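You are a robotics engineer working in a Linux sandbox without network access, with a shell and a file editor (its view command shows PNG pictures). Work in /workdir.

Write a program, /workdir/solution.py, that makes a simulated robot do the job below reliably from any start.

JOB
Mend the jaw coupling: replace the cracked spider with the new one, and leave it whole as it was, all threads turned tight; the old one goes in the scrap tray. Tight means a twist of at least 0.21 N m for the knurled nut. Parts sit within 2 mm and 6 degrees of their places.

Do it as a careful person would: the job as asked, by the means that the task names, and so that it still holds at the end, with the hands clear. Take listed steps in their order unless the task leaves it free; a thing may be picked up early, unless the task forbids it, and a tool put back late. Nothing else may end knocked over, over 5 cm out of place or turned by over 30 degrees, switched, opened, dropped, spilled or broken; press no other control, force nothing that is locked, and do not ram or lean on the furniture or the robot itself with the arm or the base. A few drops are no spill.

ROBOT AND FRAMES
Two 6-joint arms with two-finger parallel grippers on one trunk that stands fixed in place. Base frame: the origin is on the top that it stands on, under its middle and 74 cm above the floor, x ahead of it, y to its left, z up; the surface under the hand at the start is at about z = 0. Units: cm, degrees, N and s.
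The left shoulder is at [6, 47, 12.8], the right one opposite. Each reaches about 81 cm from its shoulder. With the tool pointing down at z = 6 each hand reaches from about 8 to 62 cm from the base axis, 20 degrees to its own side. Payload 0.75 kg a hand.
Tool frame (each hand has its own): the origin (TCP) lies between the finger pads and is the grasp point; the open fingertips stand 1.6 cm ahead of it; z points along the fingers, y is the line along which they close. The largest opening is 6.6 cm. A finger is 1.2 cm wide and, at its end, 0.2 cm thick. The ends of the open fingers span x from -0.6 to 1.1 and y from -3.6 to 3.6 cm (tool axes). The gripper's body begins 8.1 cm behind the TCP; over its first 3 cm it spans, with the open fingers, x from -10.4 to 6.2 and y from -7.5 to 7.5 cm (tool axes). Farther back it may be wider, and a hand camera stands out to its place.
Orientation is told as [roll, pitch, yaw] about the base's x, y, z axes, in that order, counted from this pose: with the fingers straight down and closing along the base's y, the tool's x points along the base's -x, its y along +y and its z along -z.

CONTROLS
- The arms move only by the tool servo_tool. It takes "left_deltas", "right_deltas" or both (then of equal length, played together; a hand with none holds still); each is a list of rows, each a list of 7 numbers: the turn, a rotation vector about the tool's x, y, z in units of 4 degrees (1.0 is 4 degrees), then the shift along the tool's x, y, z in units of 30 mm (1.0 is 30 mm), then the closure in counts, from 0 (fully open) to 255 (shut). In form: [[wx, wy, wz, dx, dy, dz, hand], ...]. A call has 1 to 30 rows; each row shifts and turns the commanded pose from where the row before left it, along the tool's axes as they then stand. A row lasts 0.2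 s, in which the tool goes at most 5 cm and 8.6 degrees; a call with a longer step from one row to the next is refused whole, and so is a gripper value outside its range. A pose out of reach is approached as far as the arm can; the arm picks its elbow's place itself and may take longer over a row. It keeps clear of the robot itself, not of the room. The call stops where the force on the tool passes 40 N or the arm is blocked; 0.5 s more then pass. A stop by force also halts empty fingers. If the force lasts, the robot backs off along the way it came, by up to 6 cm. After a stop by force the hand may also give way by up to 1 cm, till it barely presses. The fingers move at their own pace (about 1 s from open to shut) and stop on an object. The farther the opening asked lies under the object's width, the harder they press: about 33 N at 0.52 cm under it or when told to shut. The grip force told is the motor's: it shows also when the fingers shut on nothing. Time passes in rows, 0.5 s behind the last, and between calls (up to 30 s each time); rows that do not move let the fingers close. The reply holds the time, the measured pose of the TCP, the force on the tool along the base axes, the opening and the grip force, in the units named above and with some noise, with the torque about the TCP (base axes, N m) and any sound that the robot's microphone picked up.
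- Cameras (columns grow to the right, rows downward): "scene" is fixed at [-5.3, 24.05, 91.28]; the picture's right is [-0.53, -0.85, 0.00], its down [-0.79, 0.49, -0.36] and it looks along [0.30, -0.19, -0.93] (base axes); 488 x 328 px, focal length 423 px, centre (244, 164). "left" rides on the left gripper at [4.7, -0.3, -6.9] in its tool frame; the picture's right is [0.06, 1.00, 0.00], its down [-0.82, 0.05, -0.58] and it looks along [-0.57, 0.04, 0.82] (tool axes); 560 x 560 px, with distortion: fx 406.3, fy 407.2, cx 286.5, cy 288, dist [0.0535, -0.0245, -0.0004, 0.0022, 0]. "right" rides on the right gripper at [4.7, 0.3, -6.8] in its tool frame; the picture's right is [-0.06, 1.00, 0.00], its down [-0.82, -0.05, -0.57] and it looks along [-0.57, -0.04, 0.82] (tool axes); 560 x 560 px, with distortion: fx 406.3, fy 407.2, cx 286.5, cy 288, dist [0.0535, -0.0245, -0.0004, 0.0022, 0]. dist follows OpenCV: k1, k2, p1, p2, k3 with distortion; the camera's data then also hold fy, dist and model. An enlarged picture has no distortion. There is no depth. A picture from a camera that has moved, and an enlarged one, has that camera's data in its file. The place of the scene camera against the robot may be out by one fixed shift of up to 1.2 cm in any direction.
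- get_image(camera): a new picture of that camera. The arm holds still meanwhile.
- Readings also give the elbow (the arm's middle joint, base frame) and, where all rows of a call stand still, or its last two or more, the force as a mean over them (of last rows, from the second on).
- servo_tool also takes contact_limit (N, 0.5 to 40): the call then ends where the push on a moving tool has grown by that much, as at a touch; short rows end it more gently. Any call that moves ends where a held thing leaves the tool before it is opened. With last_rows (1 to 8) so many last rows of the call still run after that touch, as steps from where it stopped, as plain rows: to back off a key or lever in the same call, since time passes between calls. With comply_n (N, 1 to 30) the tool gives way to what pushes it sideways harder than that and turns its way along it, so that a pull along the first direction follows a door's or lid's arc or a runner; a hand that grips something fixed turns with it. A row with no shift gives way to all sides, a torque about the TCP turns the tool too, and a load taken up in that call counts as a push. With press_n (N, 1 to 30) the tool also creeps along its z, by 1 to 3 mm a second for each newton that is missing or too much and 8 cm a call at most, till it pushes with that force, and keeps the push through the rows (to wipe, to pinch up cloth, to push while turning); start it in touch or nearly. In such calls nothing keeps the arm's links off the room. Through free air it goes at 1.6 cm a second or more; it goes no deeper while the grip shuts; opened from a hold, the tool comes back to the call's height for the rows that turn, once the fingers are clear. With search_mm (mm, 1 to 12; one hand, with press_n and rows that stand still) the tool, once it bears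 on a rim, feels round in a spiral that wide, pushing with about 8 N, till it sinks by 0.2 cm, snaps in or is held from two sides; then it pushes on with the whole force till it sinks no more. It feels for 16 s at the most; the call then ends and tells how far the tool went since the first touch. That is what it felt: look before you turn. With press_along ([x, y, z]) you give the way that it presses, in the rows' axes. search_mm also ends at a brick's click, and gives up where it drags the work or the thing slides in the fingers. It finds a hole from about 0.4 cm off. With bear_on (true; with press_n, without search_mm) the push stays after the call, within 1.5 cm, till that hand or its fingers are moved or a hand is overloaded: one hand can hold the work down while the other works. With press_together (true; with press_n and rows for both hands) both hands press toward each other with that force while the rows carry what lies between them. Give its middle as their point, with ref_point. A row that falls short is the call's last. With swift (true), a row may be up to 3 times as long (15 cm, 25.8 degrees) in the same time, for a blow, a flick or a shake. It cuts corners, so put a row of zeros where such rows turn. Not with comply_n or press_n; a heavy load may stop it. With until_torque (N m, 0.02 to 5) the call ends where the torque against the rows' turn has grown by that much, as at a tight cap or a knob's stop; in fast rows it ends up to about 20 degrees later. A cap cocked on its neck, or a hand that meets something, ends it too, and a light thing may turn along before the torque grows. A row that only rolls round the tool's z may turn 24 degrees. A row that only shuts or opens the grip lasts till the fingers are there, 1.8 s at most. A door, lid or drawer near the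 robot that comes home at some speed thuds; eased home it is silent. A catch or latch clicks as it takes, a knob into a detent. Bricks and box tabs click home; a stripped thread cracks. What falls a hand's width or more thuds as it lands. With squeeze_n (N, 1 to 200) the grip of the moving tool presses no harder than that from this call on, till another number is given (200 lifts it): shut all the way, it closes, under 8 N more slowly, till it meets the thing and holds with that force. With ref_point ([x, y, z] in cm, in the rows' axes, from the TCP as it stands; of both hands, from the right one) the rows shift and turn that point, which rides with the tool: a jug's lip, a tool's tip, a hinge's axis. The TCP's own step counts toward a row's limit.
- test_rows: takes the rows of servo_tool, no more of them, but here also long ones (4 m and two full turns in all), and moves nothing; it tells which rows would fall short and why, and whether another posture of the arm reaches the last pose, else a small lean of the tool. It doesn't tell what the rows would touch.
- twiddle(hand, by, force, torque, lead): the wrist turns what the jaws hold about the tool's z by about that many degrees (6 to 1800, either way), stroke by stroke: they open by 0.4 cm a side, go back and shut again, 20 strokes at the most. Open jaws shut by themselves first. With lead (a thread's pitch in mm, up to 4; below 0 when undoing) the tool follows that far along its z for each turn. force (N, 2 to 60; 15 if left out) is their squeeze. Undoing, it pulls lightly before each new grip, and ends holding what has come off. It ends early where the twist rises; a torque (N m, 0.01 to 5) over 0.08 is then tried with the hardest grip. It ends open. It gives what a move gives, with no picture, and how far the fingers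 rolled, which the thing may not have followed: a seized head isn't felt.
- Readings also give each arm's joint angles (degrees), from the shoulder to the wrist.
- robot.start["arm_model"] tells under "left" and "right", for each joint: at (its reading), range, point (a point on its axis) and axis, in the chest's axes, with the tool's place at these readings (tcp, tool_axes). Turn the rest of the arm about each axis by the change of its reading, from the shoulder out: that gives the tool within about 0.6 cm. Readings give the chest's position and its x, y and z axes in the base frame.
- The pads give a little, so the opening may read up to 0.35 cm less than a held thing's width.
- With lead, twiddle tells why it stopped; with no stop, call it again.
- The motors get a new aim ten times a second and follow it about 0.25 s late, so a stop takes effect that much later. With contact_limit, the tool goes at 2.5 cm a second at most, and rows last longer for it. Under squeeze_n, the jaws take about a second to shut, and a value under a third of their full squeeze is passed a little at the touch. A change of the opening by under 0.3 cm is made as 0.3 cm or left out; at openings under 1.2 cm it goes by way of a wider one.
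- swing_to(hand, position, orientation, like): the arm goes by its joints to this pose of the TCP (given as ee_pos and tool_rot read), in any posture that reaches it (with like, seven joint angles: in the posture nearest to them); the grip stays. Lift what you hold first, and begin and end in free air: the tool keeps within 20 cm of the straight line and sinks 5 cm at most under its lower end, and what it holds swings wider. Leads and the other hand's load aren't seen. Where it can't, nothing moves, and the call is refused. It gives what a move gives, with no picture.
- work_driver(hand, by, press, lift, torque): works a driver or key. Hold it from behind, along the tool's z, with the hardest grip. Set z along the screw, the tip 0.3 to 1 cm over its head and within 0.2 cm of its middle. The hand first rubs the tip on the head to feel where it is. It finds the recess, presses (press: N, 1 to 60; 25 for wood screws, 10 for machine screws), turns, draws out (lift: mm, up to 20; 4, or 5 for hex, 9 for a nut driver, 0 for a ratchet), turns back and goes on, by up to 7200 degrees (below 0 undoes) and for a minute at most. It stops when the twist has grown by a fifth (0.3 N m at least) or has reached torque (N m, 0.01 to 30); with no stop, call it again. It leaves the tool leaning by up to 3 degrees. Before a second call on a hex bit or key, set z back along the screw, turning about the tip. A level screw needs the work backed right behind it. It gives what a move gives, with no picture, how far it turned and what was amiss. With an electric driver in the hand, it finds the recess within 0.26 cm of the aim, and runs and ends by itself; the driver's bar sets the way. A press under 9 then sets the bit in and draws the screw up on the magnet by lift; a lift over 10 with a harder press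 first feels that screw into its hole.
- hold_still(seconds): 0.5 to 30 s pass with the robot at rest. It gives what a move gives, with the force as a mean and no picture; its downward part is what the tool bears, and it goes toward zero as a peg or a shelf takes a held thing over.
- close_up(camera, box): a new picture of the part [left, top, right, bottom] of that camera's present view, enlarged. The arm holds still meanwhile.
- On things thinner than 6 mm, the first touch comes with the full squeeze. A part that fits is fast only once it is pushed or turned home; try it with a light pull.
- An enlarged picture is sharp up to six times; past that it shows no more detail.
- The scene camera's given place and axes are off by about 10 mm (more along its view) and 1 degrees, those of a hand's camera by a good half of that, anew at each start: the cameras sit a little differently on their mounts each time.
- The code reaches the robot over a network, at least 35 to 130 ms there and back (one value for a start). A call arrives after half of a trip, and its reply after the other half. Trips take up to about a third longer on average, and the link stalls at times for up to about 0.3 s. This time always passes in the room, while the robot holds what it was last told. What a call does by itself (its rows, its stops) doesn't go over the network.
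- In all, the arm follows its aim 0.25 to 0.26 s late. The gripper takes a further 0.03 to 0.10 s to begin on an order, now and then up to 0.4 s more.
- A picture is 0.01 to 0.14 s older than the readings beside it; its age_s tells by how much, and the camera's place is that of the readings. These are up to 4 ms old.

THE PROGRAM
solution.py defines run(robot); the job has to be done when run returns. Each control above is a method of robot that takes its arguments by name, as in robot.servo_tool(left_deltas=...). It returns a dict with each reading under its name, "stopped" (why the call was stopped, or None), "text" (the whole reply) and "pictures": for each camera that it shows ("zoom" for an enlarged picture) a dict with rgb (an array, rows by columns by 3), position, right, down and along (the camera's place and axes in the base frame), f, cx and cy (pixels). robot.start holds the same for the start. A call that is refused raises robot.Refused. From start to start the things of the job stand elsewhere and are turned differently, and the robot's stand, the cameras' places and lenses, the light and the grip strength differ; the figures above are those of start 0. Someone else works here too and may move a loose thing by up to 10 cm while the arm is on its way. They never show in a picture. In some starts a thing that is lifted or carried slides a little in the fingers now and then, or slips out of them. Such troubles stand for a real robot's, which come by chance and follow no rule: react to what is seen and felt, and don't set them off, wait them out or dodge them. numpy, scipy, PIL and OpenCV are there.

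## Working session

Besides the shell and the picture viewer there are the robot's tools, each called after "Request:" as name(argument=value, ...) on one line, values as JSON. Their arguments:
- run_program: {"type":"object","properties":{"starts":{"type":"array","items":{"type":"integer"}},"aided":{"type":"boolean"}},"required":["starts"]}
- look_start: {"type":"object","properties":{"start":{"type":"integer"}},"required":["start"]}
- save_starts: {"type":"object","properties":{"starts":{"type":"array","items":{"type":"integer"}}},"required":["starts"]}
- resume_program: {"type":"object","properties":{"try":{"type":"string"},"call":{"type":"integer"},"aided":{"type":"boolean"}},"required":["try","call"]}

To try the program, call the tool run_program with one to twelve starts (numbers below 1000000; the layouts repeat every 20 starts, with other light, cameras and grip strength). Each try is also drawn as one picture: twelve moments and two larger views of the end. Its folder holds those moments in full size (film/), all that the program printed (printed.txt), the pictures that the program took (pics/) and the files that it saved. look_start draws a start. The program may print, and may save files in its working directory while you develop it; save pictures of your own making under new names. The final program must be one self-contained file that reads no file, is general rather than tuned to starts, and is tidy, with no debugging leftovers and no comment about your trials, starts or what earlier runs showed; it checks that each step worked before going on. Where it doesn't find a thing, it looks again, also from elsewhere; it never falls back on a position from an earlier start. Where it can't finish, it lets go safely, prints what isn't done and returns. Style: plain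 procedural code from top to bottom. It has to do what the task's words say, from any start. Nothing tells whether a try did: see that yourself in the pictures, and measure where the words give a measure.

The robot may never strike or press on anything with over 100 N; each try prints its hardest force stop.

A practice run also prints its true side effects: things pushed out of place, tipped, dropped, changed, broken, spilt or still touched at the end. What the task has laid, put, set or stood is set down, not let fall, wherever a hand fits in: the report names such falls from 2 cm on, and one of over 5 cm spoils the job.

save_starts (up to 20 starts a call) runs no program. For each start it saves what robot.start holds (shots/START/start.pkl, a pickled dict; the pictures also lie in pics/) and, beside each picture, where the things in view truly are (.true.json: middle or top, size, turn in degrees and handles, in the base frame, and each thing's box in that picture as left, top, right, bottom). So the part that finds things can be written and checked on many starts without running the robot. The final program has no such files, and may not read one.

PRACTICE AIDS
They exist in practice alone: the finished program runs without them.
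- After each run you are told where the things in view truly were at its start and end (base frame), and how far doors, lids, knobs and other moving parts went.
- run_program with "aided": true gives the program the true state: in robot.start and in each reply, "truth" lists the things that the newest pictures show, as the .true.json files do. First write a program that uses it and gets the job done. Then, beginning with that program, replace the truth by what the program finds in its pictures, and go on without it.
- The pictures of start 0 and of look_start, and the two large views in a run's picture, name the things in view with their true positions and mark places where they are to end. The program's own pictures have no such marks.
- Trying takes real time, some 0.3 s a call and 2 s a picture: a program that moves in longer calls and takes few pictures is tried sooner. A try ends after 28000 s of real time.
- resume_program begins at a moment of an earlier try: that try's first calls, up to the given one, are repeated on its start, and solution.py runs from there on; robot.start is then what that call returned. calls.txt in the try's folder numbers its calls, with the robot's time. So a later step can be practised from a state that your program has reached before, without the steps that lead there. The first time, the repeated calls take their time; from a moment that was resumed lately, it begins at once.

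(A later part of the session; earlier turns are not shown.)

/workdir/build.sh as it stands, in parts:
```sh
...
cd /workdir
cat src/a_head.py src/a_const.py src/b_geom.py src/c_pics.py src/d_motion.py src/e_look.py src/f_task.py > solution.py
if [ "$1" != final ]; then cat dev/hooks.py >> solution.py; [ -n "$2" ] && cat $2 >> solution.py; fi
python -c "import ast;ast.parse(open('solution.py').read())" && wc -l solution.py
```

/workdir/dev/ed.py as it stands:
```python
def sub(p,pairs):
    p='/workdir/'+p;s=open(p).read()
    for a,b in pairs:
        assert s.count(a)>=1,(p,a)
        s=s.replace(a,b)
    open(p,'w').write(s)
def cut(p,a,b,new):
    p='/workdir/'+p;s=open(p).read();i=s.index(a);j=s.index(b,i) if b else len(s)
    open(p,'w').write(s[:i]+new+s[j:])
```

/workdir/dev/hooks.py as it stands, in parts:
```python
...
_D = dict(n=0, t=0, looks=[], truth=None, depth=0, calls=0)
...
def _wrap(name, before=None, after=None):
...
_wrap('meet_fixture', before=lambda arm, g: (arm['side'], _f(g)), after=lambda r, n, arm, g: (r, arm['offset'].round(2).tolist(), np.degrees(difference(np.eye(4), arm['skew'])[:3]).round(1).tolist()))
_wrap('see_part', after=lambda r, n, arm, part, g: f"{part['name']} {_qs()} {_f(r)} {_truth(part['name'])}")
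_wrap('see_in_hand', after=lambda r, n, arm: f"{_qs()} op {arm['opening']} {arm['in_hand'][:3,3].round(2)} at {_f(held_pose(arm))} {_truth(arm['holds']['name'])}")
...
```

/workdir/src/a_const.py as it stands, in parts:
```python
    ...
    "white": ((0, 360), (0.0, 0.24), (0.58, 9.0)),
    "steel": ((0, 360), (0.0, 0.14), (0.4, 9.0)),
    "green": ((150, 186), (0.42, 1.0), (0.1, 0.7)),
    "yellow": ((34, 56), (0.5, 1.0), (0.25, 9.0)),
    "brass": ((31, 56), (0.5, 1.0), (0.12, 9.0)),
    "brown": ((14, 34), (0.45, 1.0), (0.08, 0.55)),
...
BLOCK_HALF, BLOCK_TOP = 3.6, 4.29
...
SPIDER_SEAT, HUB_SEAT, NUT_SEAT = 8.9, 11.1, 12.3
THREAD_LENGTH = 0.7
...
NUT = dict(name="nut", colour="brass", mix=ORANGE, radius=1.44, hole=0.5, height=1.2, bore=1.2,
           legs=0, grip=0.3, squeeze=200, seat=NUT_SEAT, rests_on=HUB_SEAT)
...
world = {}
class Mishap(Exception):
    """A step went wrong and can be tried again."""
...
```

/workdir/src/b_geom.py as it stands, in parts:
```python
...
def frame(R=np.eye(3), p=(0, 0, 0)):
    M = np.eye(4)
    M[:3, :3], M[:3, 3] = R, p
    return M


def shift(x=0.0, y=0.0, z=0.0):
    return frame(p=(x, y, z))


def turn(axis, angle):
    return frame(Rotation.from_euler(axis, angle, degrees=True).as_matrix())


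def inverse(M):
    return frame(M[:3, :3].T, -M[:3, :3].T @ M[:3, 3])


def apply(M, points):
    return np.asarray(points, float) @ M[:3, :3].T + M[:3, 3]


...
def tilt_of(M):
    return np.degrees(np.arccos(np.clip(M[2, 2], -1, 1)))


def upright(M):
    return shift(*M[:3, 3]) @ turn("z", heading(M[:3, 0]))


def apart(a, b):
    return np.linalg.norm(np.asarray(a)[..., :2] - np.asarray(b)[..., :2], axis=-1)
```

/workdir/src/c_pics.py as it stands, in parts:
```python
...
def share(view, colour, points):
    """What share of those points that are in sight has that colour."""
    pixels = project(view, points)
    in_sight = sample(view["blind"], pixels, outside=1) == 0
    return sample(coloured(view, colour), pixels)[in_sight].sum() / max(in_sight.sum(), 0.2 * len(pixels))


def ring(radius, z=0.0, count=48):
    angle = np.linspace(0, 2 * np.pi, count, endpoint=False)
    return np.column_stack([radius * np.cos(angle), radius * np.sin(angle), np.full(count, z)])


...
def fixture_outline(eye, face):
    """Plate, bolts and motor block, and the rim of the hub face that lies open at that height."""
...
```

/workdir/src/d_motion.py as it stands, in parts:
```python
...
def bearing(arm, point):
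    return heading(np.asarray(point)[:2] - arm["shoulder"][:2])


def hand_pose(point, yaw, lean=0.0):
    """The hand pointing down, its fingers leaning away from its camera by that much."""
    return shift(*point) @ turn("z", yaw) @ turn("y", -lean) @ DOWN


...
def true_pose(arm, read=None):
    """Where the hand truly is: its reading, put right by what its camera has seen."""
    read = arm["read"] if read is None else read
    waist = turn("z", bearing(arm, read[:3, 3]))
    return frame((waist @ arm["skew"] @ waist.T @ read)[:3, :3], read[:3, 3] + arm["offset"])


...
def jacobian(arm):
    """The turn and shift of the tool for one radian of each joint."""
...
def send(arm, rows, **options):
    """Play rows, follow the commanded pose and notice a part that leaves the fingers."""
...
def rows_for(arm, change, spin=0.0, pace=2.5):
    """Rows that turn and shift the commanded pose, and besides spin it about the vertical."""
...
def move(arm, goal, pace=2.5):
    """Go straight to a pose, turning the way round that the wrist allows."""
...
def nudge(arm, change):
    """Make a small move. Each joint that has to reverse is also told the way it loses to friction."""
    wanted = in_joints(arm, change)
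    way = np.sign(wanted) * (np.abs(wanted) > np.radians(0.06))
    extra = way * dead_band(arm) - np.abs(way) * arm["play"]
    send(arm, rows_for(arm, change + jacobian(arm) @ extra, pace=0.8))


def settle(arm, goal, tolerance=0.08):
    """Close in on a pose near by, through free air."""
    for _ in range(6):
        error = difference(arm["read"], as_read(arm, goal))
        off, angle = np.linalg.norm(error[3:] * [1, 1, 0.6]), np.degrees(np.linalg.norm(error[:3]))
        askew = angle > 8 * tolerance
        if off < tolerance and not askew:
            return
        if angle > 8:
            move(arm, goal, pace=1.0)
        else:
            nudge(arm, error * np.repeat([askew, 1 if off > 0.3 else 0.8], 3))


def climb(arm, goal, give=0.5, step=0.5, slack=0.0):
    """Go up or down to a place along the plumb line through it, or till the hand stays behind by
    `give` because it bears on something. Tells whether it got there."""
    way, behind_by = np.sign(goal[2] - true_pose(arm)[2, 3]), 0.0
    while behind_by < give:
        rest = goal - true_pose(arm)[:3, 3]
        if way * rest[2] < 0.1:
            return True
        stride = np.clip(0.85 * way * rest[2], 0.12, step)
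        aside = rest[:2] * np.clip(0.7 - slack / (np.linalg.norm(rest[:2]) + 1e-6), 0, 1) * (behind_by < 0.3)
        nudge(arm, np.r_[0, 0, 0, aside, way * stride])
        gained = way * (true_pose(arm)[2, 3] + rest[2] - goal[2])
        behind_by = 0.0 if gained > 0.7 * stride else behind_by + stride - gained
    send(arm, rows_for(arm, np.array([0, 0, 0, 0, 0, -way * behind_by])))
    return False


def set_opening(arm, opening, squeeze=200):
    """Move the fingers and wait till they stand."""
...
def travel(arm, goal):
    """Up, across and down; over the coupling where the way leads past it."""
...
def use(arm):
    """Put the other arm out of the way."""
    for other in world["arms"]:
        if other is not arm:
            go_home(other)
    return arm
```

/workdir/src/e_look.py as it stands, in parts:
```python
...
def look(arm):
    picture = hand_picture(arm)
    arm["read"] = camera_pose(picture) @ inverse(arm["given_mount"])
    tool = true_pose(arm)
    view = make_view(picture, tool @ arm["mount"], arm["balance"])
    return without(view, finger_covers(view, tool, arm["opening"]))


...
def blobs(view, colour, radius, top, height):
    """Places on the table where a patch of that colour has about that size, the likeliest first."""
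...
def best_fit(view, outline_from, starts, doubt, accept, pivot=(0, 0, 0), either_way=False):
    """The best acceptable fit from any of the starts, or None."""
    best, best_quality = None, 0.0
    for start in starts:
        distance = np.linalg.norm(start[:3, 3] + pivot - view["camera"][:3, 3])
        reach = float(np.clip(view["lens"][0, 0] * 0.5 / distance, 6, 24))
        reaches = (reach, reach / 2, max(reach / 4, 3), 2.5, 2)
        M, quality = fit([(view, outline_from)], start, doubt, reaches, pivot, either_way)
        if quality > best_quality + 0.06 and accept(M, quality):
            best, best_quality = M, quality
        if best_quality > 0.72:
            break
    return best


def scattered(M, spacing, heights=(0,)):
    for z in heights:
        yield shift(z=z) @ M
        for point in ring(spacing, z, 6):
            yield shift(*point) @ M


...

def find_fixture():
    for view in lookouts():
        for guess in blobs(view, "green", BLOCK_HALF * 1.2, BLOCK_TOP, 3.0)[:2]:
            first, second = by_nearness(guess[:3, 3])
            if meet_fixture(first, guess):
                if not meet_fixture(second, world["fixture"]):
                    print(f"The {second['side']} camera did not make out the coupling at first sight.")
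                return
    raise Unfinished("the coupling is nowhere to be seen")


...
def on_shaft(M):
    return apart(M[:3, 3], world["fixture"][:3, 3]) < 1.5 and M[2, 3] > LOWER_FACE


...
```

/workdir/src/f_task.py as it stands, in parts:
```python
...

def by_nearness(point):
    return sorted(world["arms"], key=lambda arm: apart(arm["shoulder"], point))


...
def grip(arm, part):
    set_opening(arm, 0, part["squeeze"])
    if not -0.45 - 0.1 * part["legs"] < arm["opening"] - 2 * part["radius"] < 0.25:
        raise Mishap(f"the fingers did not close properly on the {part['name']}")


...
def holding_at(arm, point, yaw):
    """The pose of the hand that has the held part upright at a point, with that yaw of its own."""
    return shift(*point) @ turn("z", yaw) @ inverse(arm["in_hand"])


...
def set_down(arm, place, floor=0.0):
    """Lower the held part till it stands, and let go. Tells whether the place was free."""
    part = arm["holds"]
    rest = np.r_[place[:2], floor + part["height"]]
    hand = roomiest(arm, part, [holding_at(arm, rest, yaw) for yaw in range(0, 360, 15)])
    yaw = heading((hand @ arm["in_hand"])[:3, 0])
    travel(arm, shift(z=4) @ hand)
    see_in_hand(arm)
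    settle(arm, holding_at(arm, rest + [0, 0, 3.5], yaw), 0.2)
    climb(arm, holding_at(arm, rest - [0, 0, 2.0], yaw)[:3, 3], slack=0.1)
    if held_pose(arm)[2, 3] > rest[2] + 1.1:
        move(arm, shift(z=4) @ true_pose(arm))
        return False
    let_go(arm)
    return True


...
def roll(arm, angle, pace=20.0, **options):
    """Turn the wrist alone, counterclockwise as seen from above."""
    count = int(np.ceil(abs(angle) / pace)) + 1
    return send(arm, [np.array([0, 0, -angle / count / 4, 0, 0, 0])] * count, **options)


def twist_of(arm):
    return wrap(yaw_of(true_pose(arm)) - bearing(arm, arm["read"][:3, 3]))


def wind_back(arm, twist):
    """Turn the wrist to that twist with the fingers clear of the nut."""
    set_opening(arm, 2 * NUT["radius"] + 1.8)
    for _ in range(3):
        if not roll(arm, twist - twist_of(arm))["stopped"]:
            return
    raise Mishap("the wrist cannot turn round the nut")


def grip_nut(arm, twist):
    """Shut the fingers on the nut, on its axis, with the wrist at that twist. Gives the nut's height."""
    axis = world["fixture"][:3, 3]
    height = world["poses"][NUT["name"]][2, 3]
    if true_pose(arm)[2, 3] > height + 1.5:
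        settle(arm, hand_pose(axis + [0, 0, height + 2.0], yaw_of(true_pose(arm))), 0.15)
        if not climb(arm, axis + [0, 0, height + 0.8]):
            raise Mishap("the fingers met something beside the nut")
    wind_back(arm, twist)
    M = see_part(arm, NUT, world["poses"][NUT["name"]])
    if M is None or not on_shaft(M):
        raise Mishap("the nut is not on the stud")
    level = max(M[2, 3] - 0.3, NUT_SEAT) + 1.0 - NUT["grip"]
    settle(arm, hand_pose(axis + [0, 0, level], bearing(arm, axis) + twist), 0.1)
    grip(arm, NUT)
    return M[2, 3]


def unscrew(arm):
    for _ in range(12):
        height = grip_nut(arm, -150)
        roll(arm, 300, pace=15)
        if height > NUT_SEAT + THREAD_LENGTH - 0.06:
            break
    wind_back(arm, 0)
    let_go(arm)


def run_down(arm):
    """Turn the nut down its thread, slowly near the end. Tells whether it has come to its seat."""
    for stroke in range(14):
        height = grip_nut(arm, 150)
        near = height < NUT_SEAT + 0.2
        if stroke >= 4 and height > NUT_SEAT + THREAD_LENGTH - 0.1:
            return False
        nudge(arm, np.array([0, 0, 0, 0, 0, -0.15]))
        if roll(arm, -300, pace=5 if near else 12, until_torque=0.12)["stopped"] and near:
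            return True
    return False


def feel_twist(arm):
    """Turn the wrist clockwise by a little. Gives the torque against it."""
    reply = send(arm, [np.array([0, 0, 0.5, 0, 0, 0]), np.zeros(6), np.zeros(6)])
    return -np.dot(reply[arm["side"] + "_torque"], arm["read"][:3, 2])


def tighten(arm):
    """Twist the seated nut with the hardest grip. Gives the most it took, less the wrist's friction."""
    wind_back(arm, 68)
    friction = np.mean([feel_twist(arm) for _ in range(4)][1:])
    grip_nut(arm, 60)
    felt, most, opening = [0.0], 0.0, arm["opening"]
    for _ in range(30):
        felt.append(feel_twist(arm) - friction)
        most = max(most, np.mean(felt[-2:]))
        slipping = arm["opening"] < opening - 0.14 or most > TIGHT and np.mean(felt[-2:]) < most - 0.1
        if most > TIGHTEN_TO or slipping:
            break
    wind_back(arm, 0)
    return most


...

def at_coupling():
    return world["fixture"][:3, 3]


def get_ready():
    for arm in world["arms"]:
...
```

```bash
cd /workdir && python - <<'E'
exec(open('dev/ed.py').read())
sub('src/a_const.py',[('"steel": ((0, 360), (0.0, 0.14), (0.4, 9.0))','"steel": ((0, 360), (0.0, 0.14), (0.2, 9.0))'),
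 ('"brass": ((31, 56), (0.5, 1.0), (0.12, 9.0))','"brass": ((31, 62), (0.35, 1.0), (0.12, 9.0))')])
# --- looking
cut('src/e_look.py','def scattered','def find_fixture','''def scattered(M, spacing, rings=1):
    yield M
    for count in range(1, rings + 1):
        for point in ring(count * spacing, 0, 6 * count):
            yield shift(*point) @ M


def fit_fixture(view, starts, face, doubt):
    def accept(M, quality):
        return quality > 0.66 and share(view, "green", apply(M, ring(3.3, BLOCK_TOP))) > 0.05 and tilt_of(M) < 12

    return best_fit(view, lambda eye: fixture_outline(eye, face), starts, doubt, accept, (0, 0, HUB_SEAT))


def anchor(arm, view, face, seen=None):
    """Put the arm's readings right by the fixture, which never moves. Gives the view, put right too."""
    for spacing, rings, doubt in ((0.5, 1, (0.5, 0.5, 0.4)), (0.8, 3, (3, 3, 1.0))):
        if seen is None:
            seen = fit_fixture(view, scattered(world["fixture"], spacing, rings), face, doubt)
    if seen is None:
        return view
    tool = world["fixture"] @ inverse(seen) @ true_pose(arm)
    waist = turn("z", bearing(arm, arm["read"][:3, 3]))
    arm["skew"] = waist.T @ frame(tool[:3, :3] @ arm["read"][:3, :3].T) @ waist
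    arm["offset"] = tool[:3, 3] - arm["read"][:3, 3]
    return dict(view, camera=tool @ arm["mount"])


def meet_fixture(arm, guess):
    """Look at the supposed fixture from near by and, if it is there, anchor the arm to it."""
    for back in (5, 7):
        yaw = bearing(arm, guess[:3, 3])
        travel(use(arm), hand_pose(apply(shift(*guess[:2, 3]) @ turn("z", yaw), [-back, 0, 20]), yaw))
        view = look(arm)
        starts = [start @ turn("z", angle) for angle in (0, 15, -15, 30, -30, 45)
                  for start in scattered(shift(*guess[:2, 3]) @ frame(guess[:3, :3]), 1.0, 6)]
        seen = fit_fixture(view, starts, HUB_SEAT, (4, 6, 1.5))
        if seen is not None:
            if "fixture" not in world:
                place = apply(seen, [0, 0, HUB_SEAT])
                world["fixture"] = shift(place[0], place[1]) @ frame(upright(seen)[:3, :3])
            anchor(arm, view, HUB_SEAT, seen)
            return True
        greens = blobs(view, "green", BLOCK_HALF * 1.2, BLOCK_TOP, 2.0)
        guess = min(greens, key=lambda M: apart(M[:3, 3], guess[:3, 3]), default=guess)
    return False


''')
sub('src/e_look.py',[("reaches = (reach, reach / 2, max(reach / 4, 3), 2.5, 2)","reaches = (reach, reach, reach / 2, reach / 2, max(reach / 4, 3), 2.5, 2)"),
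 ("if best_quality > 0.72:","if best_quality > 0.75:")])
# --- motion
sub('src/d_motion.py',[('''    """Make a small move. Each joint that has to reverse is also told the way it loses to friction."""''',
'''    """Make a small move. Each joint that has to reverse is also told the way it loses to friction.
    Tells whether it went without meeting something hard."""'''),
('''    send(arm, rows_for(arm, change + jacobian(arm) @ extra, pace=0.8))
''','''    stopped = send(arm, rows_for(arm, change + jacobian(arm) @ extra, pace=0.8))["stopped"]
    return not stopped or "left the tool" in stopped
'''),
('''        else:
            nudge(arm, error * np.repeat([askew, 1 if off > 0.3 else 0.8], 3))
''','''        elif not nudge(arm, error * np.repeat([askew, 1 if off > 0.3 else 0.8], 3)):
            raise Mishap(f"the {arm['side']} hand met something")
'''),
('''        nudge(arm, np.r_[0, 0, 0, aside, way * stride])
''','''        if not nudge(arm, np.r_[0, 0, 0, aside, way * stride]):
            return False
''')])
# --- nut
cut('src/f_task.py','def wind_back','def unscrew','''def wind_back(arm, twist):
    """Open the fingers round the nut, raise them off the hub and turn the wrist to that twist."""
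    set_opening(arm, 2 * NUT["radius"] + 1.8)
    rise = NUT_SEAT + 1.4 - true_pose(arm)[2, 3]
    if rise > 0:
        nudge(arm, np.array([0, 0, 0, 0, 0, rise]))
    for _ in range(3):
        if not roll(arm, twist - twist_of(arm))["stopped"]:
            return
    raise Mishap("the wrist cannot turn round the nut")


def grip_nut(arm, twist):
    """Shut the fingers on the nut, on its axis, with the wrist at that twist. Gives the nut's height."""
    axis, yaw = at_coupling(), bearing(arm, at_coupling()) + twist
    height = world["poses"][NUT["name"]][2, 3]
    from_above = true_pose(arm)[2, 3] > height + 1.9
    if from_above:
        settle(arm, hand_pose(axis + [0, 0, height + 2.4], yaw), 0.15)
    else:
        wind_back(arm, twist)
    M = see_part(arm, NUT, world["poses"][NUT["name"]])
    if M is None or not on_shaft(M):
        raise Mishap("the nut is not on the stud")
    level = max(M[2, 3] + 0.6, NUT_SEAT + 0.8)
    if from_above:
        settle(arm, hand_pose(axis + [0, 0, height + 2.0], yaw), 0.15)
        if not climb(arm, axis + [0, 0, level + 0.2]):
            raise Mishap("the fingers met something beside the nut")
    settle(arm, hand_pose(axis + [0, 0, level], yaw), 0.1)
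    grip(arm, NUT)
    return M[2, 3]


''')
sub('src/f_task.py',[("np.array([0, 0, 0.5, 0, 0, 0])","np.array([0, 0, 0.35, 0, 0, 0])"),
("""        nudge(arm, np.array([0, 0, 0, 0, 0, -0.15]))
        if roll""","""        if height > NUT_SEAT + THREAD_LENGTH - 0.15:
            nudge(arm, np.array([0, 0, 0, 0, 0, -0.15]))
        if roll"""),
("for _ in range(30):\n        felt","for _ in range(40):\n        felt"),
("""    climb(arm, holding_at(arm, rest - [0, 0, 2.0], yaw)[:3, 3], slack=0.1)
""","""    if climb(arm, holding_at(arm, rest + [0, 0, 0.7], yaw)[:3, 3], slack=0.1):
        climb(arm, holding_at(arm, rest - [0, 0, 0.8], yaw)[:3, 3], give=0.35, step=0.25, slack=1.0)
"""),
('''def at_coupling():
    return world["fixture"][:3, 3]


''',''),
('''def by_nearness(point):''','''def at_coupling():
    return world["fixture"][:3, 3]


def by_nearness(point):''')])
sub('dev/hooks.py',[("_wrap('see_part', after=","""_see0 = see_part
def see_part(arm, part, guess):
    n = len(_D['looks']); M = _see0(arm, part, guess); _D['looks'][n].update(part=part['name'], guess=guess, result=M); return M
_wrap('see_part', after=""")])
E
./build.sh dev
```

```text
1443 solution.py
```

Request:
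run_program(starts=[20,22,23,24,25,28,29,33,34,35,36,39], aided=true)

```text
start 20: the program ran to its end; ended at 699 s after 578 calls; force stops 0; side effects: none; picture: runs/019_start20/film.png
truly, at the start (base frame, cm): new spider middle [21.5, -6.6, 0.8], turned 156.0 degrees; upper coupling hub middle [29.0, 5.0, 9.4], turned -90.0 degrees; knurled nut middle [29.0, 5.0, 11.7], turned -90.0 degrees; cracked spider middle [29.0, 5.0, 8.2], turned -90.0 degrees; scrap top [25.7, 23.2, 0.4], turned -53.0 degrees; scrap tray middle [25.7, 23.2, 1.5], turned -53.0 degrees; leaflet middle [53.0, 9.4, 13.3], turned -103.0 degrees
truly, at the end (base frame, cm): new spider middle [28.9, 5.1, 8.2], turned 151.0 degrees; upper coupling hub middle [29.0, 5.0, 9.4], turned 31.0 degrees; knurled nut middle [29.0, 5.0, 11.7], turned 171.0 degrees; cracked spider middle [24.7, 23.2, 1.2], turned -46.0 degrees; scrap top [25.4, 22.9, 0.4], turned -53.0 degrees; scrap tray middle [25.4, 22.9, 1.5], turned -53.0 degrees
.0
[518 614s]  see_part -> nut q 1.00/1 [29.15  5.68 12.35] yaw 19.2 tilt 0.3 TRUE [29.0, 5.0, 11.8] -179.0 0
[520 616s]  settle -> n=2 [0.05 0.07 0.06] [-0.2 -0.  -0.2]
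[522 618s]  grip_nut -> 12.35 op 2.81
[525 633s]  roll -> -300 q6 -149.1 op 2.81 T [0.03, -0.03, 0.11] F [2.2, -0.4, 1.3] at [29.43  5.65 12.91]
[529 640s]  fit_fixture -> q 0.86/1 [29.14  5.63 12.61] yaw -0.8 tilt 0.0
[529 640s]  see_part -> nut q 0.99/1 [29.15  5.66 12.29] yaw 19.2 tilt 0.5 TRUE [29.0, 5.0, 11.7] -118.0 0
[532 642s]  settle -> n=3 [-0.04  0.02  0.07] [-0.2  0.   0.1]
[534 645s]  grip_nut -> 12.29 op 2.83
[535 649s]  !! servo_tool stopped in row 16 (left hand): the torque grew by the amount asked; the commanded pose is now the measured one ['stopped in row 16 (left hand): the torque grew by the amount asked; the commanded pose is now the measured one']
[535 649s]  roll -> -300 q6 80.6 op 2.83 T [0.01, 0.01, -0.36] F [0.5, 1.1, 2.4] at [29.35  5.7  13.05]
[535 649s] tighten CKPT
[539 653s]  feel_twist -> 0.02 op 4.71
[540 654s]  feel_twist -> 0.03 op 4.71
[541 656s]  feel_twist -> 0.06 op 4.71
[542 657s]  feel_twist -> 0.02 op 4.71
[543 657s]  settle -> n=1 [ 0.02 -0.12 -0.08] [ 0.4 -0.1  0.2]
[544 657s]  fit_fixture -> q 0.87/1 [29.2   5.73 12.57] yaw -1.3 tilt 0.2
[544 657s]  see_part -> nut q 0.99/1 [29.2   5.6  12.26] yaw 19.2 tilt 0.4 TRUE [29.0, 5.0, 11.7] 171.0 0
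[546 660s]  settle -> n=2 [-0.03  0.03 -0.08] [ 0.7 -0.1  0.7]
[549 663s]  climb -> True n=3 to [29.12  5.62 13.3 ] at [29.08  5.59 13.19]
[552 665s]  settle -> n=3 [ 0.04 -0.03  0.01] [-0.3 -0.1  0.3]
[554 668s]  grip_nut -> 12.26 op 2.85
[555 669s]  feel_twist -> 0.10 op 2.85
[556 670s]  feel_twist -> 0.13 op 2.83
[557 671s]  feel_twist -> 0.19 op 2.83
[558 672s]  feel_twist -> 0.22 op 2.83
[559 674s]  feel_twist -> 0.24 op 2.83
[560 675s]  feel_twist -> 0.28 op 2.83
[561 676s]  feel_twist -> 0.34 op 2.81
[562 677s]  feel_twist -> 0.34 op 2.81
[563 678s]  feel_twist -> 0.42 op 2.83
[568 685s] hover_over nut
[570 686s]  fit_fixture -> q 0.89/1 [29.22  5.53 12.57] yaw -1.1 tilt 0.1
[570 686s]  see_part -> nut q 0.98/1 [29.14  5.59 12.26] yaw 19.2 tilt 0.6 TRUE [29.0, 5.0, 11.7] 171.0 0
[570 686s] hover_over -> left yaw -76 lean 0
[570 686s] hover_over cracked spider
[573 690s]  see_part -> cracked spider q 0.83/88 [24.77 23.7   1.97] yaw 43.4 tilt 0.4 TRUE [24.7, 23.2, 1.2] -46.0 0
[573 690s] hover_over -> left yaw -107 lean 0
The coupling is mended. The nut took a twist of 0.35 N m.
[578 700s] end; cpu 16

start 22: the program ran to its end; ended at 747 s after 629 calls; force stops 0; side effects: none; picture: runs/019_start22/film.png
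truly, at the start (base frame, cm): new spider middle [25.8, -16.7, 0.8], turned -57.0 degrees; upper coupling hub middle [34.0, -5.0, 9.4], turned -90.0 degrees; knurled nut middle [34.0, -5.0, 11.7], turned -90.0 degrees; cracked spider middle [34.0, -5.0, 8.2], turned -90.0 degrees; scrap top [41.2, 16.7, 0.4], turned -94.0 degrees; scrap tray middle [41.2, 16.7, 1.5], turned -94.0 degrees; leaflet middle [59.6, -16.1, 13.3], turned -104.0 degrees
truly, at the end (base frame, cm): upper coupling hub middle [34.0, -5.0, 9.4], turned -90.0 degrees; knurled nut middle [34.0, -5.0, 11.7], turned -142.0 degrees; cracked spider middle [40.0, 16.7, 1.2], turned 15.0 degrees; scrap top [40.8, 16.3, 0.4], turned -94.0 degrees; scrap tray middle [40.8, 16.3, 1.5], turned -94.0 degrees
2.86]
[567 651s]  fit_fixture -> q 0.97/1 [33.82 -4.36 12.59] yaw -1.1 tilt 0.1
[567 651s]  see_part -> nut q 0.96/1 [33.81 -4.34 12.55] yaw 79.3 tilt 0.0 TRUE [34.0, -5.0, 11.9] 178.0 0
[568 652s]  settle -> n=1 [-0.06 -0.01  0.08] [-0.   0.1 -0.2]
[570 655s]  grip_nut -> 12.55 op 2.81
[571 661s]  roll -> -300 q6 148.2 op 2.81 T [-0.06, 0.08, 0.1] F [3.5, 4.5, -2.0] at [33.75 -4.33 13.04]
[575 667s]  fit_fixture -> q 0.98/1 [33.83 -4.38 12.59] yaw -1.2 tilt 0.0
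[575 667s]  see_part -> nut q 0.96/1 [33.81 -4.34 12.45] yaw 79.3 tilt 0.1 TRUE [34.0, -5.0, 11.8] -121.0 0
[578 670s]  settle -> n=3 [-0.08  0.05 -0.03] [-0.2  0.3  0.2]
[580 672s]  grip_nut -> 12.45 op 2.81
[583 687s]  roll -> -300 q6 149.3 op 2.81 T [-0.17, -0.04, 0.06] F [1.4, 1.1, -0.6] at [33.76 -4.23 13.14]
[587 693s]  fit_fixture -> q 0.96/1 [33.83 -4.31 12.63] yaw -1.1 tilt 0.0
[587 693s]  see_part -> nut q 0.98/1 [33.81 -4.34 12.34] yaw 79.3 tilt 0.4 TRUE [34.0, -5.0, 11.7] -60.0 0
[593 699s]  settle -> n=6 [0.02 0.06 0.22] [ 0.3 -0.4 -0.3]
[595 701s]  grip_nut -> 12.34 op 2.81
[596 705s]  !! servo_tool stopped in row 18 (right hand): the torque grew by the amount asked; the commanded pose is now the measured one ['stopped in row 18 (right hand): the torque grew by the amount asked; the commanded pose is now the measured one']
[596 705s]  roll -> -300 q6 -71.0 op 2.83 T [0.04, -0.07, -0.36] F [-1.1, -1.4, -2.2] at [33.84 -4.43 12.85]
[596 705s] tighten CKPT
[600 710s]  feel_twist -> 0.04 op 4.72
[601 711s]  feel_twist -> 0.05 op 4.72
[602 712s]  feel_twist -> 0.02 op 4.72
[603 713s]  feel_twist -> -0.01 op 4.72
[606 715s]  fit_fixture -> q 0.97/1 [33.83 -4.44 12.61] yaw -1.2 tilt 0.2
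[606 715s]  see_part -> nut q 0.99/1 [33.83 -4.3  12.31] yaw 79.3 tilt 0.3 TRUE [34.0, -5.0, 11.7] -142.0 0
[608 717s]  settle -> n=2 [-0.   -0.04 -0.07] [ 0.2 -0.2  0.1]
[610 719s]  grip_nut -> 12.31 op 2.89
[611 720s]  feel_twist -> 0.42 op 2.89
[612 721s]  feel_twist -> 0.42 op 2.89
[617 728s] hover_over nut
[619 728s]  fit_fixture -> q 0.92/1 [33.78 -4.38 12.6 ] yaw -1.2 tilt 0.2
[619 728s]  see_part -> nut q 0.98/1 [33.85 -4.31 12.33] yaw 79.3 tilt 0.1 TRUE [34.0, -5.0, 11.7] -142.0 0
[619 728s] hover_over -> right yaw 57 lean 2
[619 728s] hover_over cracked spider
[624 738s]  see_part -> cracked spider q 0.84/88 [39.74 17.31  1.94] yaw 44.3 tilt 0.6 TRUE [40.0, 16.7, 1.2] 15.0 0
[624 738s] hover_over -> left yaw -46 lean 0
The coupling is mended. The nut took a twist of 0.40 N m.
[629 747s] end; cpu 15

start 23: the program ran to its end; ended at 718 s after 562 calls; force stops 0; side effects: none; picture: runs/019_start23/film.png
truly, at the start (base frame, cm): new spider middle [20.4, -11.6, 0.8], turned 135.0 degrees; upper coupling hub middle [29.0, 0.0, 9.4], turned -90.0 degrees; knurled nut middle [29.0, 0.0, 11.7], turned -90.0 degrees; cracked spider middle [29.0, 0.0, 8.2], turned -90.0 degrees; scrap top [29.2, 16.4, 0.4], turned -92.0 degrees; scrap tray middle [29.2, 16.4, 1.5], turned -92.0 degrees; leaflet middle [53.9, 5.5, 13.3], turned -100.0 degrees
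truly, at the end (base frame, cm): new spider middle [29.0, -0.1, 8.2], turned 150.0 degrees; upper coupling hub middle [29.0, 0.0, 9.4], turned -90.0 degrees; knurled nut middle [29.0, 0.0, 11.7], turned 150.0 degrees; cracked spider middle [28.3, 17.0, 1.2], turned -33.0 degrees; scrap top [28.8, 16.3, 0.4], turned -93.0 degrees; scrap tray middle [28.8, 16.3, 1.5], turned -93.0 degrees
9.2   0.78 13.06]
[498 615s]  fit_fixture -> q 0.95/1 [29.26  0.81 12.59] yaw -0.3 tilt 0.3
[498 615s]  see_part -> nut q 1.00/1 [29.23  0.81 12.49] yaw -0.4 tilt 1.4 TRUE [29.0, 0.0, 11.9] 88.0 0
[504 621s]  settle -> n=6 [ 0.09 -0.19  0.09] [-0.5 -0.2  0.2]
[506 623s]  grip_nut -> 12.49 op 2.81
[509 637s]  roll -> -300 q6 -149.6 op 2.81 T [0.19, -0.17, 0.11] F [-2.7, 3.1, 1.7] at [29.02  0.84 13.15]
[513 644s]  fit_fixture -> q 0.96/1 [29.2   0.75 12.62] yaw -0.4 tilt 0.2
[513 644s]  see_part -> nut q 0.99/1 [29.23  0.81 12.38] yaw -0.4 tilt 1.6 TRUE [29.0, 0.0, 11.8] 148.0 0
[516 647s]  settle -> n=3 [-0.02 -0.06 -0.01] [ 0.1  0.2 -0.4]
[518 649s]  grip_nut -> 12.38 op 2.81
[521 664s]  roll -> -300 q6 -148.3 op 2.81 T [-0.18, 0.1, 0.05] F [1.7, -2.6, -1.2] at [29.17  0.76 13.04]
[525 670s]  fit_fixture -> q 0.97/1 [29.25  0.75 12.57] yaw -0.4 tilt 0.2
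[525 670s]  see_part -> nut q 0.99/1 [29.24  0.82 12.26] yaw -0.4 tilt 1.7 TRUE [29.0, 0.0, 11.7] -151.0 0
[527 672s]  settle -> n=2 [ 0.07  0.03 -0.02] [-0.1  0.2  0. ]
[529 674s]  grip_nut -> 12.26 op 2.81
[530 678s]  !! servo_tool stopped in row 13 (left hand): the torque grew by the amount asked; the commanded pose is now the measured one ['stopped in row 13 (left hand): the torque grew by the amount asked; the commanded pose is now the measured one']
[530 678s]  roll -> -300 q6 95.2 op 2.81 T [-0.1, -0.06, -0.35] F [0.0, 0.6, 0.9] at [29.17  0.77 12.88]
[530 678s] tighten CKPT
[534 683s]  feel_twist -> 0.04 op 4.72
[535 684s]  feel_twist -> 0.03 op 4.72
[536 686s]  feel_twist -> 0.03 op 4.72
[537 687s]  feel_twist -> 0.03 op 4.72
[541 690s]  fit_fixture -> q 0.88/1 [29.2   0.84 12.57] yaw -0.3 tilt 0.3
[541 690s]  see_part -> nut q 0.97/1 [29.21  0.74 12.3 ] yaw -0.4 tilt 1.0 TRUE [29.0, 0.0, 11.7] 152.0 0
[543 692s]  settle -> n=2 [0.01 0.09 0.02] [-0.4  0.   0.4]
[545 694s]  grip_nut -> 12.30 op 2.84
[546 696s]  feel_twist -> 0.44 op 2.84
[547 697s]  feel_twist -> 0.51 op 2.84
[552 704s] hover_over nut
[554 705s]  fit_fixture -> q 1.00/1 [29.22  0.81 12.54] yaw -0.5 tilt 0.2
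[554 705s]  see_part -> nut q 0.98/1 [29.23  0.74 12.27] yaw -0.4 tilt 1.1 TRUE [29.0, 0.0, 11.7] 150.0 0
[554 705s] hover_over -> left yaw -64 lean 4
[554 705s] hover_over cracked spider
[557 708s]  see_part -> cracked spider q 0.86/88 [28.47 17.72  2.01] yaw 56.5 tilt 0.6 TRUE [28.3, 17.0, 1.2] -33.0 0
[557 708s] hover_over -> left yaw -33 lean 0
The coupling is mended. The nut took a twist of 0.45 N m.
[562 718s] end; cpu 14

start 24: the program ran to its end; ended at 738 s after 574 calls; force stops 0; side effects: none; picture: runs/019_start24/film.png
truly, at the start (base frame, cm): new spider middle [22.8, -13.6, 0.8], turned 95.0 degrees; upper coupling hub middle [19.0, 0.0, 9.4], turned -90.0 degrees; knurled nut middle [19.0, 0.0, 11.7], turned -90.0 degrees; cracked spider middle [19.0, 0.0, 8.2], turned -90.0 degrees; scrap top [23.3, 24.4, 0.4], turned -62.0 degrees; leaflet middle [47.6, -3.9, 13.3], turned -82.0 degrees; scrap tray middle [23.3, 24.4, 1.5], turned -62.0 degrees
truly, at the end (base frame, cm): new spider middle [19.0, -0.1, 8.2], turned 150.0 degrees; upper coupling hub middle [19.0, 0.0, 9.4], turned -89.0 degrees; knurled nut middle [19.0, 0.0, 11.7], turned 155.0 degrees; cracked spider middle [23.9, 25.4, 1.2], turned -60.0 degrees; scrap top [23.3, 24.8, 0.4], turned -62.0 degrees; scrap tray middle [23.3, 24.8, 1.5], turned -62.0 degrees
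  0.06  0.09] [ 0.2 -0.2 -0.6]
[514 639s]  grip_nut -> 12.54 op 2.81
[515 646s]  roll -> -300 q6 148.5 op 2.81 T [0.05, 0.08, 0.06] F [-1.0, -2.8, 3.0] at [18.85 -0.33 13.01]
[519 652s]  fit_fixture -> q 0.93/1 [18.89 -0.33 12.59] yaw 2.9 tilt 0.0
[519 652s]  see_part -> nut q 1.00/1 [18.81 -0.32 12.43] yaw 3.0 tilt 0.7 TRUE [19.0, 0.0, 11.8] 163.0 0
[521 654s]  settle -> n=2 [-0.02 -0.    0.04] [-0.5 -0.1  0.5]
[523 656s]  grip_nut -> 12.43 op 2.83
[526 673s]  roll -> -300 q6 149.2 op 2.81 T [0.09, -0.17, 0.03] F [1.0, 7.4, -0.5] at [18.79 -0.3  12.95]
[530 679s]  fit_fixture -> q 0.94/1 [18.78 -0.34 12.59] yaw 2.9 tilt 0.0
[530 679s]  see_part -> nut q 0.94/1 [18.81 -0.32 12.34] yaw 3.0 tilt 0.7 TRUE [19.0, 0.0, 11.7] -138.0 0
[532 681s]  settle -> n=2 [-0.08 -0.03 -0.03] [-0.5  0.2 -0.1]
[534 684s]  grip_nut -> 12.34 op 2.81
[535 688s]  !! servo_tool stopped in row 15 (right hand): the torque grew by the amount asked; the commanded pose is now the measured one ['stopped in row 15 (right hand): the torque grew by the amount asked; the commanded pose is now the measured one']
[535 688s]  roll -> -300 q6 -84.9 op 2.83 T [-0.13, 0.02, -0.42] F [-0.3, 0.7, 3.8] at [18.88 -0.35 13.12]
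[535 688s] tighten CKPT
[539 692s]  feel_twist -> -0.01 op 4.71
[540 693s]  feel_twist -> 0.03 op 4.71
[541 695s]  feel_twist -> 0.04 op 4.71
[542 696s]  feel_twist -> 0.05 op 4.71
[545 698s]  fit_fixture -> q 0.99/1 [18.92 -0.36 12.6 ] yaw 2.9 tilt 0.2
[545 698s]  see_part -> nut q 0.98/1 [18.82 -0.27 12.32] yaw 3.0 tilt 0.7 TRUE [19.0, 0.0, 11.7] 155.0 0
[547 700s]  settle -> n=2 [-0.05 -0.01  0.07] [0.2 0.2 0.3]
[549 703s]  grip_nut -> 12.32 op 2.83
[550 704s]  feel_twist -> 0.12 op 2.83
[551 705s]  feel_twist -> 0.19 op 2.83
[552 707s]  feel_twist -> 0.22 op 2.83
[553 708s]  feel_twist -> 0.31 op 2.81
[554 709s]  feel_twist -> 0.32 op 2.81
[555 710s]  feel_twist -> 0.33 op 2.81
[556 712s]  feel_twist -> 0.40 op 2.83
[557 713s]  feel_twist -> 0.43 op 2.83
[562 719s] hover_over nut
[564 720s]  fit_fixture -> q 0.99/1 [18.84 -0.35 12.6 ] yaw 2.9 tilt 0.2
[564 720s]  see_part -> nut q 0.96/1 [18.85 -0.27 12.3 ] yaw 3.0 tilt 0.8 TRUE [19.0, 0.0, 11.7] 155.0 0
[564 720s] hover_over -> right yaw 74 lean 0
[564 720s] hover_over cracked spider
[569 730s]  see_part -> cracked spider q 0.88/67 [24.11 25.44  2.18] yaw 32.3 tilt 0.3 TRUE [23.9, 25.4, 1.2] -60.0 0
[569 730s] hover_over -> left yaw -58 lean 0
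The coupling is mended. The nut took a twist of 0.38 N m.
[574 738s] end; cpu 16

start 25: the program ran to its end; ended at 759 s after 640 calls; force stops 0; side effects: none; picture: runs/019_start25/film.png
truly, at the start (base frame, cm): new spider middle [46.4, -29.9, 0.8], turned -101.0 degrees; upper coupling hub middle [34.0, -5.0, 9.4], turned -90.0 degrees; knurled nut middle [34.0, -5.0, 11.7], turned -90.0 degrees; cracked spider middle [34.0, -5.0, 8.2], turned -90.0 degrees; scrap top [25.8, 18.9, 0.4], turned -107.0 degrees; scrap tray middle [25.8, 18.9, 1.5], turned -107.0 degrees; leaflet middle [57.9, 4.9, 13.3], turned -71.0 degrees
truly, at the end (base frame, cm): cracked spider middle [25.7, 20.3, 1.2], turned -3.0 degrees; scrap top [26.1, 19.5, 0.4], turned -106.0 degrees; scrap tray middle [26.1, 19.5, 1.5], turned -106.0 degrees
_down CKPT
[582 693s]  settle -> n=2 [ 0.09 -0.03  0.05] [-0.1 -0.  -0.4]
[583 693s]  fit_fixture -> q 0.94/1 [34.19 -3.8  12.53] yaw 2.1 tilt 0.4
[583 693s]  see_part -> nut q 1.00/1 [34.05 -3.92 12.29] yaw 11.9 tilt 0.6 TRUE [34.0, -5.0, 11.7] 160.0 0
[587 696s]  settle -> n=4 [0.03 0.01 0.23] [ 0.9  0.1 -0.7]
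[589 698s]  climb -> True n=2 to [34.06 -3.92 13.3 ] at [34.16 -3.99 13.24]
[592 701s]  settle -> n=3 [ 0.06 -0.03  0.01] [ 0.1 -0.2 -0.3]
[594 703s]  grip_nut -> 12.29 op 2.9
[595 704s]  !! servo_tool stopped in row 2 (right hand): the torque grew by the amount asked; the commanded pose is now the measured one ['stopped in row 2 (right hand): the torque grew by the amount asked; the commanded pose is now the measured one']
[595 704s]  roll -> -300 q6 -147.8 op 2.9 T [-0.26, -0.08, -0.15] F [0.5, 0.9, 1.7] at [34.07 -3.9  13.11]
[595 704s] tighten CKPT
[599 709s]  feel_twist -> 0.06 op 4.69
[600 710s]  feel_twist -> 0.02 op 4.69
[601 712s]  feel_twist -> 0.04 op 4.69
[602 713s]  feel_twist -> -0.02 op 4.69
[603 714s]  settle -> n=1 [-0.06  0.03 -0.01] [0.  0.2 0.1]
[604 714s]  fit_fixture -> q 0.94/1 [34.03 -4.05 12.64] yaw 2.0 tilt 0.2
[604 714s]  see_part -> nut q 0.99/1 [34.06 -3.86 12.27] yaw 11.9 tilt 0.4 TRUE [34.0, -5.0, 11.7] 164.0 0
[606 715s]  settle -> n=2 [ 0.03 -0.13 -0.12] [-0.3  0.1  0.3]
[609 718s]  climb -> True n=3 to [34.06 -3.92 13.3 ] at [34.02 -3.97 13.07]
[609 718s]  settle -> n=0 [0.04 0.04 0.03] [-0.5  0.2  0.3]
[611 720s]  grip_nut -> 12.27 op 2.87
[612 721s]  feel_twist -> 0.14 op 2.87
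[613 722s]  feel_twist -> 0.15 op 2.83
[614 724s]  feel_twist -> 0.18 op 2.83
[615 725s]  feel_twist -> 0.15 op 2.83
[616 726s]  feel_twist -> 0.24 op 2.8
[617 727s]  feel_twist -> 0.20 op 2.83
[618 728s]  feel_twist -> 0.25 op 2.83
[619 729s]  feel_twist -> 0.26 op 2.8
[620 730s]  feel_twist -> 0.34 op 2.8
[621 732s]  feel_twist -> 0.30 op 2.8
[622 733s]  feel_twist -> 0.31 op 2.8
[623 734s]  feel_twist -> 0.38 op 2.8
[628 740s] hover_over nut
[630 741s]  fit_fixture -> q 0.97/1 [33.98 -3.95 12.63] yaw 1.9 tilt 0.3
[630 741s]  see_part -> nut q 0.97/1 [34.12 -3.85 12.24] yaw 11.9 tilt 0.4 TRUE [34.0, -5.0, 11.7] 160.0 0
[630 741s] hover_over -> right yaw 57 lean 4
[630 741s] hover_over cracked spider
[635 750s]  see_part -> cracked spider q 0.80/88 [25.32 21.16  1.92] yaw 31.7 tilt 1.0 TRUE [25.7, 20.3, 1.2] -3.0 0
[635 750s] hover_over -> left yaw -59 lean 0
The coupling is mended. The nut took a twist of 0.33 N m.
[640 758s] end; cpu 23

start 28: the program ran to its end; ended at 693 s after 543 calls; force stops 0; side effects: none; picture: runs/019_start28/film.png
truly, at the start (base frame, cm): new spider middle [34.7, -14.5, 0.8], turned -58.0 degrees; upper coupling hub middle [34.0, 0.0, 9.4], turned -90.0 degrees; knurled nut middle [34.0, 0.0, 11.7], turned -90.0 degrees; cracked spider middle [34.0, 0.0, 8.2], turned -90.0 degrees; scrap top [35.4, 27.8, 0.4], turned -88.0 degrees; scrap tray middle [35.4, 27.8, 1.5], turned -88.0 degrees; leaflet middle [62.5, 11.2, 13.3], turned -87.0 degrees
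truly, at the end (base frame, cm): upper coupling hub middle [34.0, 0.0, 9.4], turned -91.0 degrees; knurled nut middle [34.0, 0.0, 11.7], turned 152.0 degrees; cracked spider middle [34.6, 28.0, 1.2], turned -92.0 degrees; scrap top [35.0, 28.6, 0.4], turned -88.0 degrees; scrap tray middle [35.0, 28.6, 1.5], turned -88.0 degrees
 -0.98 12.94]
[478 595s]  fit_fixture -> q 0.91/1 [34.01 -1.2  12.62] yaw -0.8 tilt 0.1
[478 595s]  see_part -> nut q 0.98/1 [34.01 -1.19 12.54] yaw -0.7 tilt 1.0 TRUE [34.0, 0.0, 11.9] 91.0 0
[480 597s]  settle -> n=2 [ 0.07 -0.02 -0.  ] [-0.1  0.5 -0. ]
[482 599s]  grip_nut -> 12.54 op 2.81
[483 605s]  roll -> -300 q6 149.0 op 2.81 T [-0.03, -0.2, 0.03] F [1.0, 1.5, -1.8] at [34.02 -1.26 13.08]
[487 611s]  fit_fixture -> q 0.87/1 [34.04 -1.23 12.55] yaw -0.9 tilt 0.1
[487 611s]  see_part -> nut q 0.97/1 [34.01 -1.18 12.43] yaw -0.7 tilt 1.2 TRUE [34.0, 0.0, 11.8] 150.0 0
[493 616s]  settle -> n=6 [0.   0.05 0.02] [-0.6  0.2 -0.4]
[495 619s]  grip_nut -> 12.43 op 2.81
[498 634s]  roll -> -300 q6 148.1 op 2.81 T [0.03, -0.24, 0.02] F [0.9, 0.9, -0.6] at [33.98 -1.19 12.99]
[502 640s]  fit_fixture -> q 0.87/1 [34.02 -1.23 12.6 ] yaw -0.8 tilt 0.0
[502 640s]  see_part -> nut q 1.00/1 [34.01 -1.18 12.33] yaw -0.7 tilt 1.3 TRUE [34.0, 0.0, 11.7] -150.0 0
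[506 644s]  settle -> n=4 [ 0.03 -0.01 -0.03] [-0.6  0.5 -0.1]
[508 646s]  grip_nut -> 12.33 op 2.81
[509 649s]  !! servo_tool stopped in row 13 (right hand): the torque grew by the amount asked; the commanded pose is now the measured one ['stopped in row 13 (right hand): the torque grew by the amount asked; the commanded pose is now the measured one']
[509 649s]  roll -> -300 q6 -95.6 op 2.81 T [-0.03, 0.04, -0.34] F [-0.2, -0.7, 0.2] at [33.96 -1.14 13.14]
[509 649s] tighten CKPT
[513 654s]  feel_twist -> 0.05 op 4.72
[514 655s]  feel_twist -> 0.04 op 4.72
[515 656s]  feel_twist -> 0.04 op 4.72
[516 658s]  feel_twist -> -0.00 op 4.72
[520 660s]  fit_fixture -> q 0.83/1 [33.96 -1.19 12.65] yaw -0.9 tilt 0.2
[520 660s]  see_part -> nut q 0.99/1 [34.02 -1.13 12.29] yaw -0.7 tilt 0.9 TRUE [34.0, 0.0, 11.7] 154.0 0
[522 662s]  settle -> n=2 [ 0.03 -0.06  0.11] [ 0.3  0.  -0.2]
[524 665s]  grip_nut -> 12.29 op 2.85
[525 666s]  feel_twist -> 0.50 op 2.85
[526 667s]  feel_twist -> 0.48 op 2.85
[531 674s] hover_over nut
[533 675s]  fit_fixture -> q 0.90/1 [34.   -1.24 12.43] yaw -0.8 tilt 0.2
[533 675s]  see_part -> nut q 0.98/1 [34.08 -1.12 12.27] yaw -0.7 tilt 1.1 TRUE [34.0, 0.0, 11.7] 152.0 0
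[533 675s] hover_over -> right yaw 58 lean 9
[533 675s] hover_over cracked spider
[538 685s]  see_part -> cracked spider q 0.87/46 [34.76 26.65  1.88] yaw 58.6 tilt 0.9 TRUE [34.6, 28.0, 1.2] -92.0 0
[538 685s] hover_over -> left yaw -31 lean 0
The coupling is mended. The nut took a twist of 0.46 N m.
[543 693s] end; cpu 13

start 29: the program ran to its end; ended at 710 s after 567 calls; force stops 0; side effects: none; picture: runs/019_start29/film.png
truly, at the start (base frame, cm): new spider middle [18.2, -28.1, 0.8], turned 122.0 degrees; upper coupling hub middle [24.0, -5.0, 9.4], turned -90.0 degrees; knurled nut middle [24.0, -5.0, 11.7], turned -90.0 degrees; cracked spider middle [24.0, -5.0, 8.2], turned -90.0 degrees; scrap top [19.0, 18.8, 0.4], turned -98.0 degrees; leaflet middle [48.1, -16.1, 13.3], turned -96.0 degrees; scrap tray middle [19.0, 18.8, 1.5], turned -98.0 degrees
truly, at the end (base frame, cm): upper coupling hub middle [24.0, -5.0, 9.4], turned -91.0 degrees; knurled nut middle [24.0, -5.0, 11.7], turned 151.0 degrees; cracked spider middle [19.8, 18.0, 1.2], turned -63.0 degrees; scrap top [18.7, 18.7, 0.4], turned -98.0 degrees; scrap tray middle [18.7, 18.7, 1.5], turned -98.0 degrees; leaflet middle [48.1, -16.1, 13.3], turned -96.0 degrees
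 -> nut q 0.98/1 [23.66 -4.61 12.57] yaw -9.4 tilt 0.9 TRUE [24.0, -5.0, 11.9] 96.0 0
[506 611s]  settle -> n=1 [-0.04  0.01 -0.02] [-0.5 -0.   0.6]
[508 613s]  grip_nut -> 12.57 op 2.8
[509 620s]  roll -> -300 q6 149.3 op 2.8 T [0.12, -0.16, 0.07] F [-0.6, 0.8, 1.2] at [23.68 -4.63 12.96]
[513 626s]  fit_fixture -> q 0.95/1 [23.68 -4.65 12.56] yaw 0.9 tilt 0.0
[513 626s]  see_part -> nut q 0.99/1 [23.66 -4.61 12.47] yaw -9.4 tilt 0.6 TRUE [24.0, -5.0, 11.8] 157.0 0
[517 630s]  settle -> n=4 [0.05 0.01 0.08] [ 0.1 -0.   0.2]
[519 633s]  grip_nut -> 12.47 op 2.8
[522 649s]  roll -> -300 q6 149.3 op 2.8 T [0.03, 0.01, 0.07] F [-0.5, -2.7, -1.3] at [23.66 -4.67 13.02]
[526 655s]  fit_fixture -> q 0.96/1 [23.68 -4.65 12.62] yaw 1.0 tilt 0.0
[526 655s]  see_part -> nut q 1.00/1 [23.65 -4.62 12.36] yaw -9.4 tilt 0.4 TRUE [24.0, -5.0, 11.7] -143.0 0
[529 658s]  settle -> n=3 [-0.02  0.01  0.1 ] [-0.  -0.1 -0.1]
[531 660s]  grip_nut -> 12.36 op 2.8
[532 665s]  !! servo_tool stopped in row 15 (right hand): the torque grew by the amount asked; the commanded pose is now the measured one ['stopped in row 15 (right hand): the torque grew by the amount asked; the commanded pose is now the measured one']
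[532 665s]  roll -> -300 q6 -86.5 op 2.82 T [0.05, 0.01, -0.37] F [0.6, 0.1, 0.5] at [23.72 -4.67 13.  ]
[532 665s] tighten CKPT
[536 669s]  feel_twist -> 0.03 op 4.72
[537 670s]  feel_twist -> 0.05 op 4.72
[538 672s]  feel_twist -> 0.01 op 4.72
[539 673s]  feel_twist -> 0.09 op 4.72
[542 675s]  fit_fixture -> q 0.97/1 [23.68 -4.67 12.61] yaw 0.9 tilt 0.2
[542 675s]  see_part -> nut q 1.00/1 [23.66 -4.59 12.35] yaw -9.4 tilt 0.5 TRUE [24.0, -5.0, 11.7] 152.0 0
[543 676s]  settle -> n=1 [-0.02 -0.04 -0.09] [-0.3  0.3  0.2]
[545 678s]  grip_nut -> 12.35 op 2.84
[546 680s]  feel_twist -> 0.16 op 2.84
[547 681s]  feel_twist -> 0.26 op 2.82
[548 682s]  feel_twist -> 0.28 op 2.8
[549 683s]  feel_twist -> 0.36 op 2.8
[550 684s]  feel_twist -> 0.41 op 2.82
[555 691s] hover_over nut
[557 692s]  fit_fixture -> q 0.97/1 [23.64 -4.65 12.62] yaw 1.0 tilt 0.2
[557 692s]  see_part -> nut q 1.00/1 [23.68 -4.58 12.33] yaw -9.4 tilt 0.5 TRUE [24.0, -5.0, 11.7] 151.0 0
[557 692s] hover_over -> right yaw 67 lean 0
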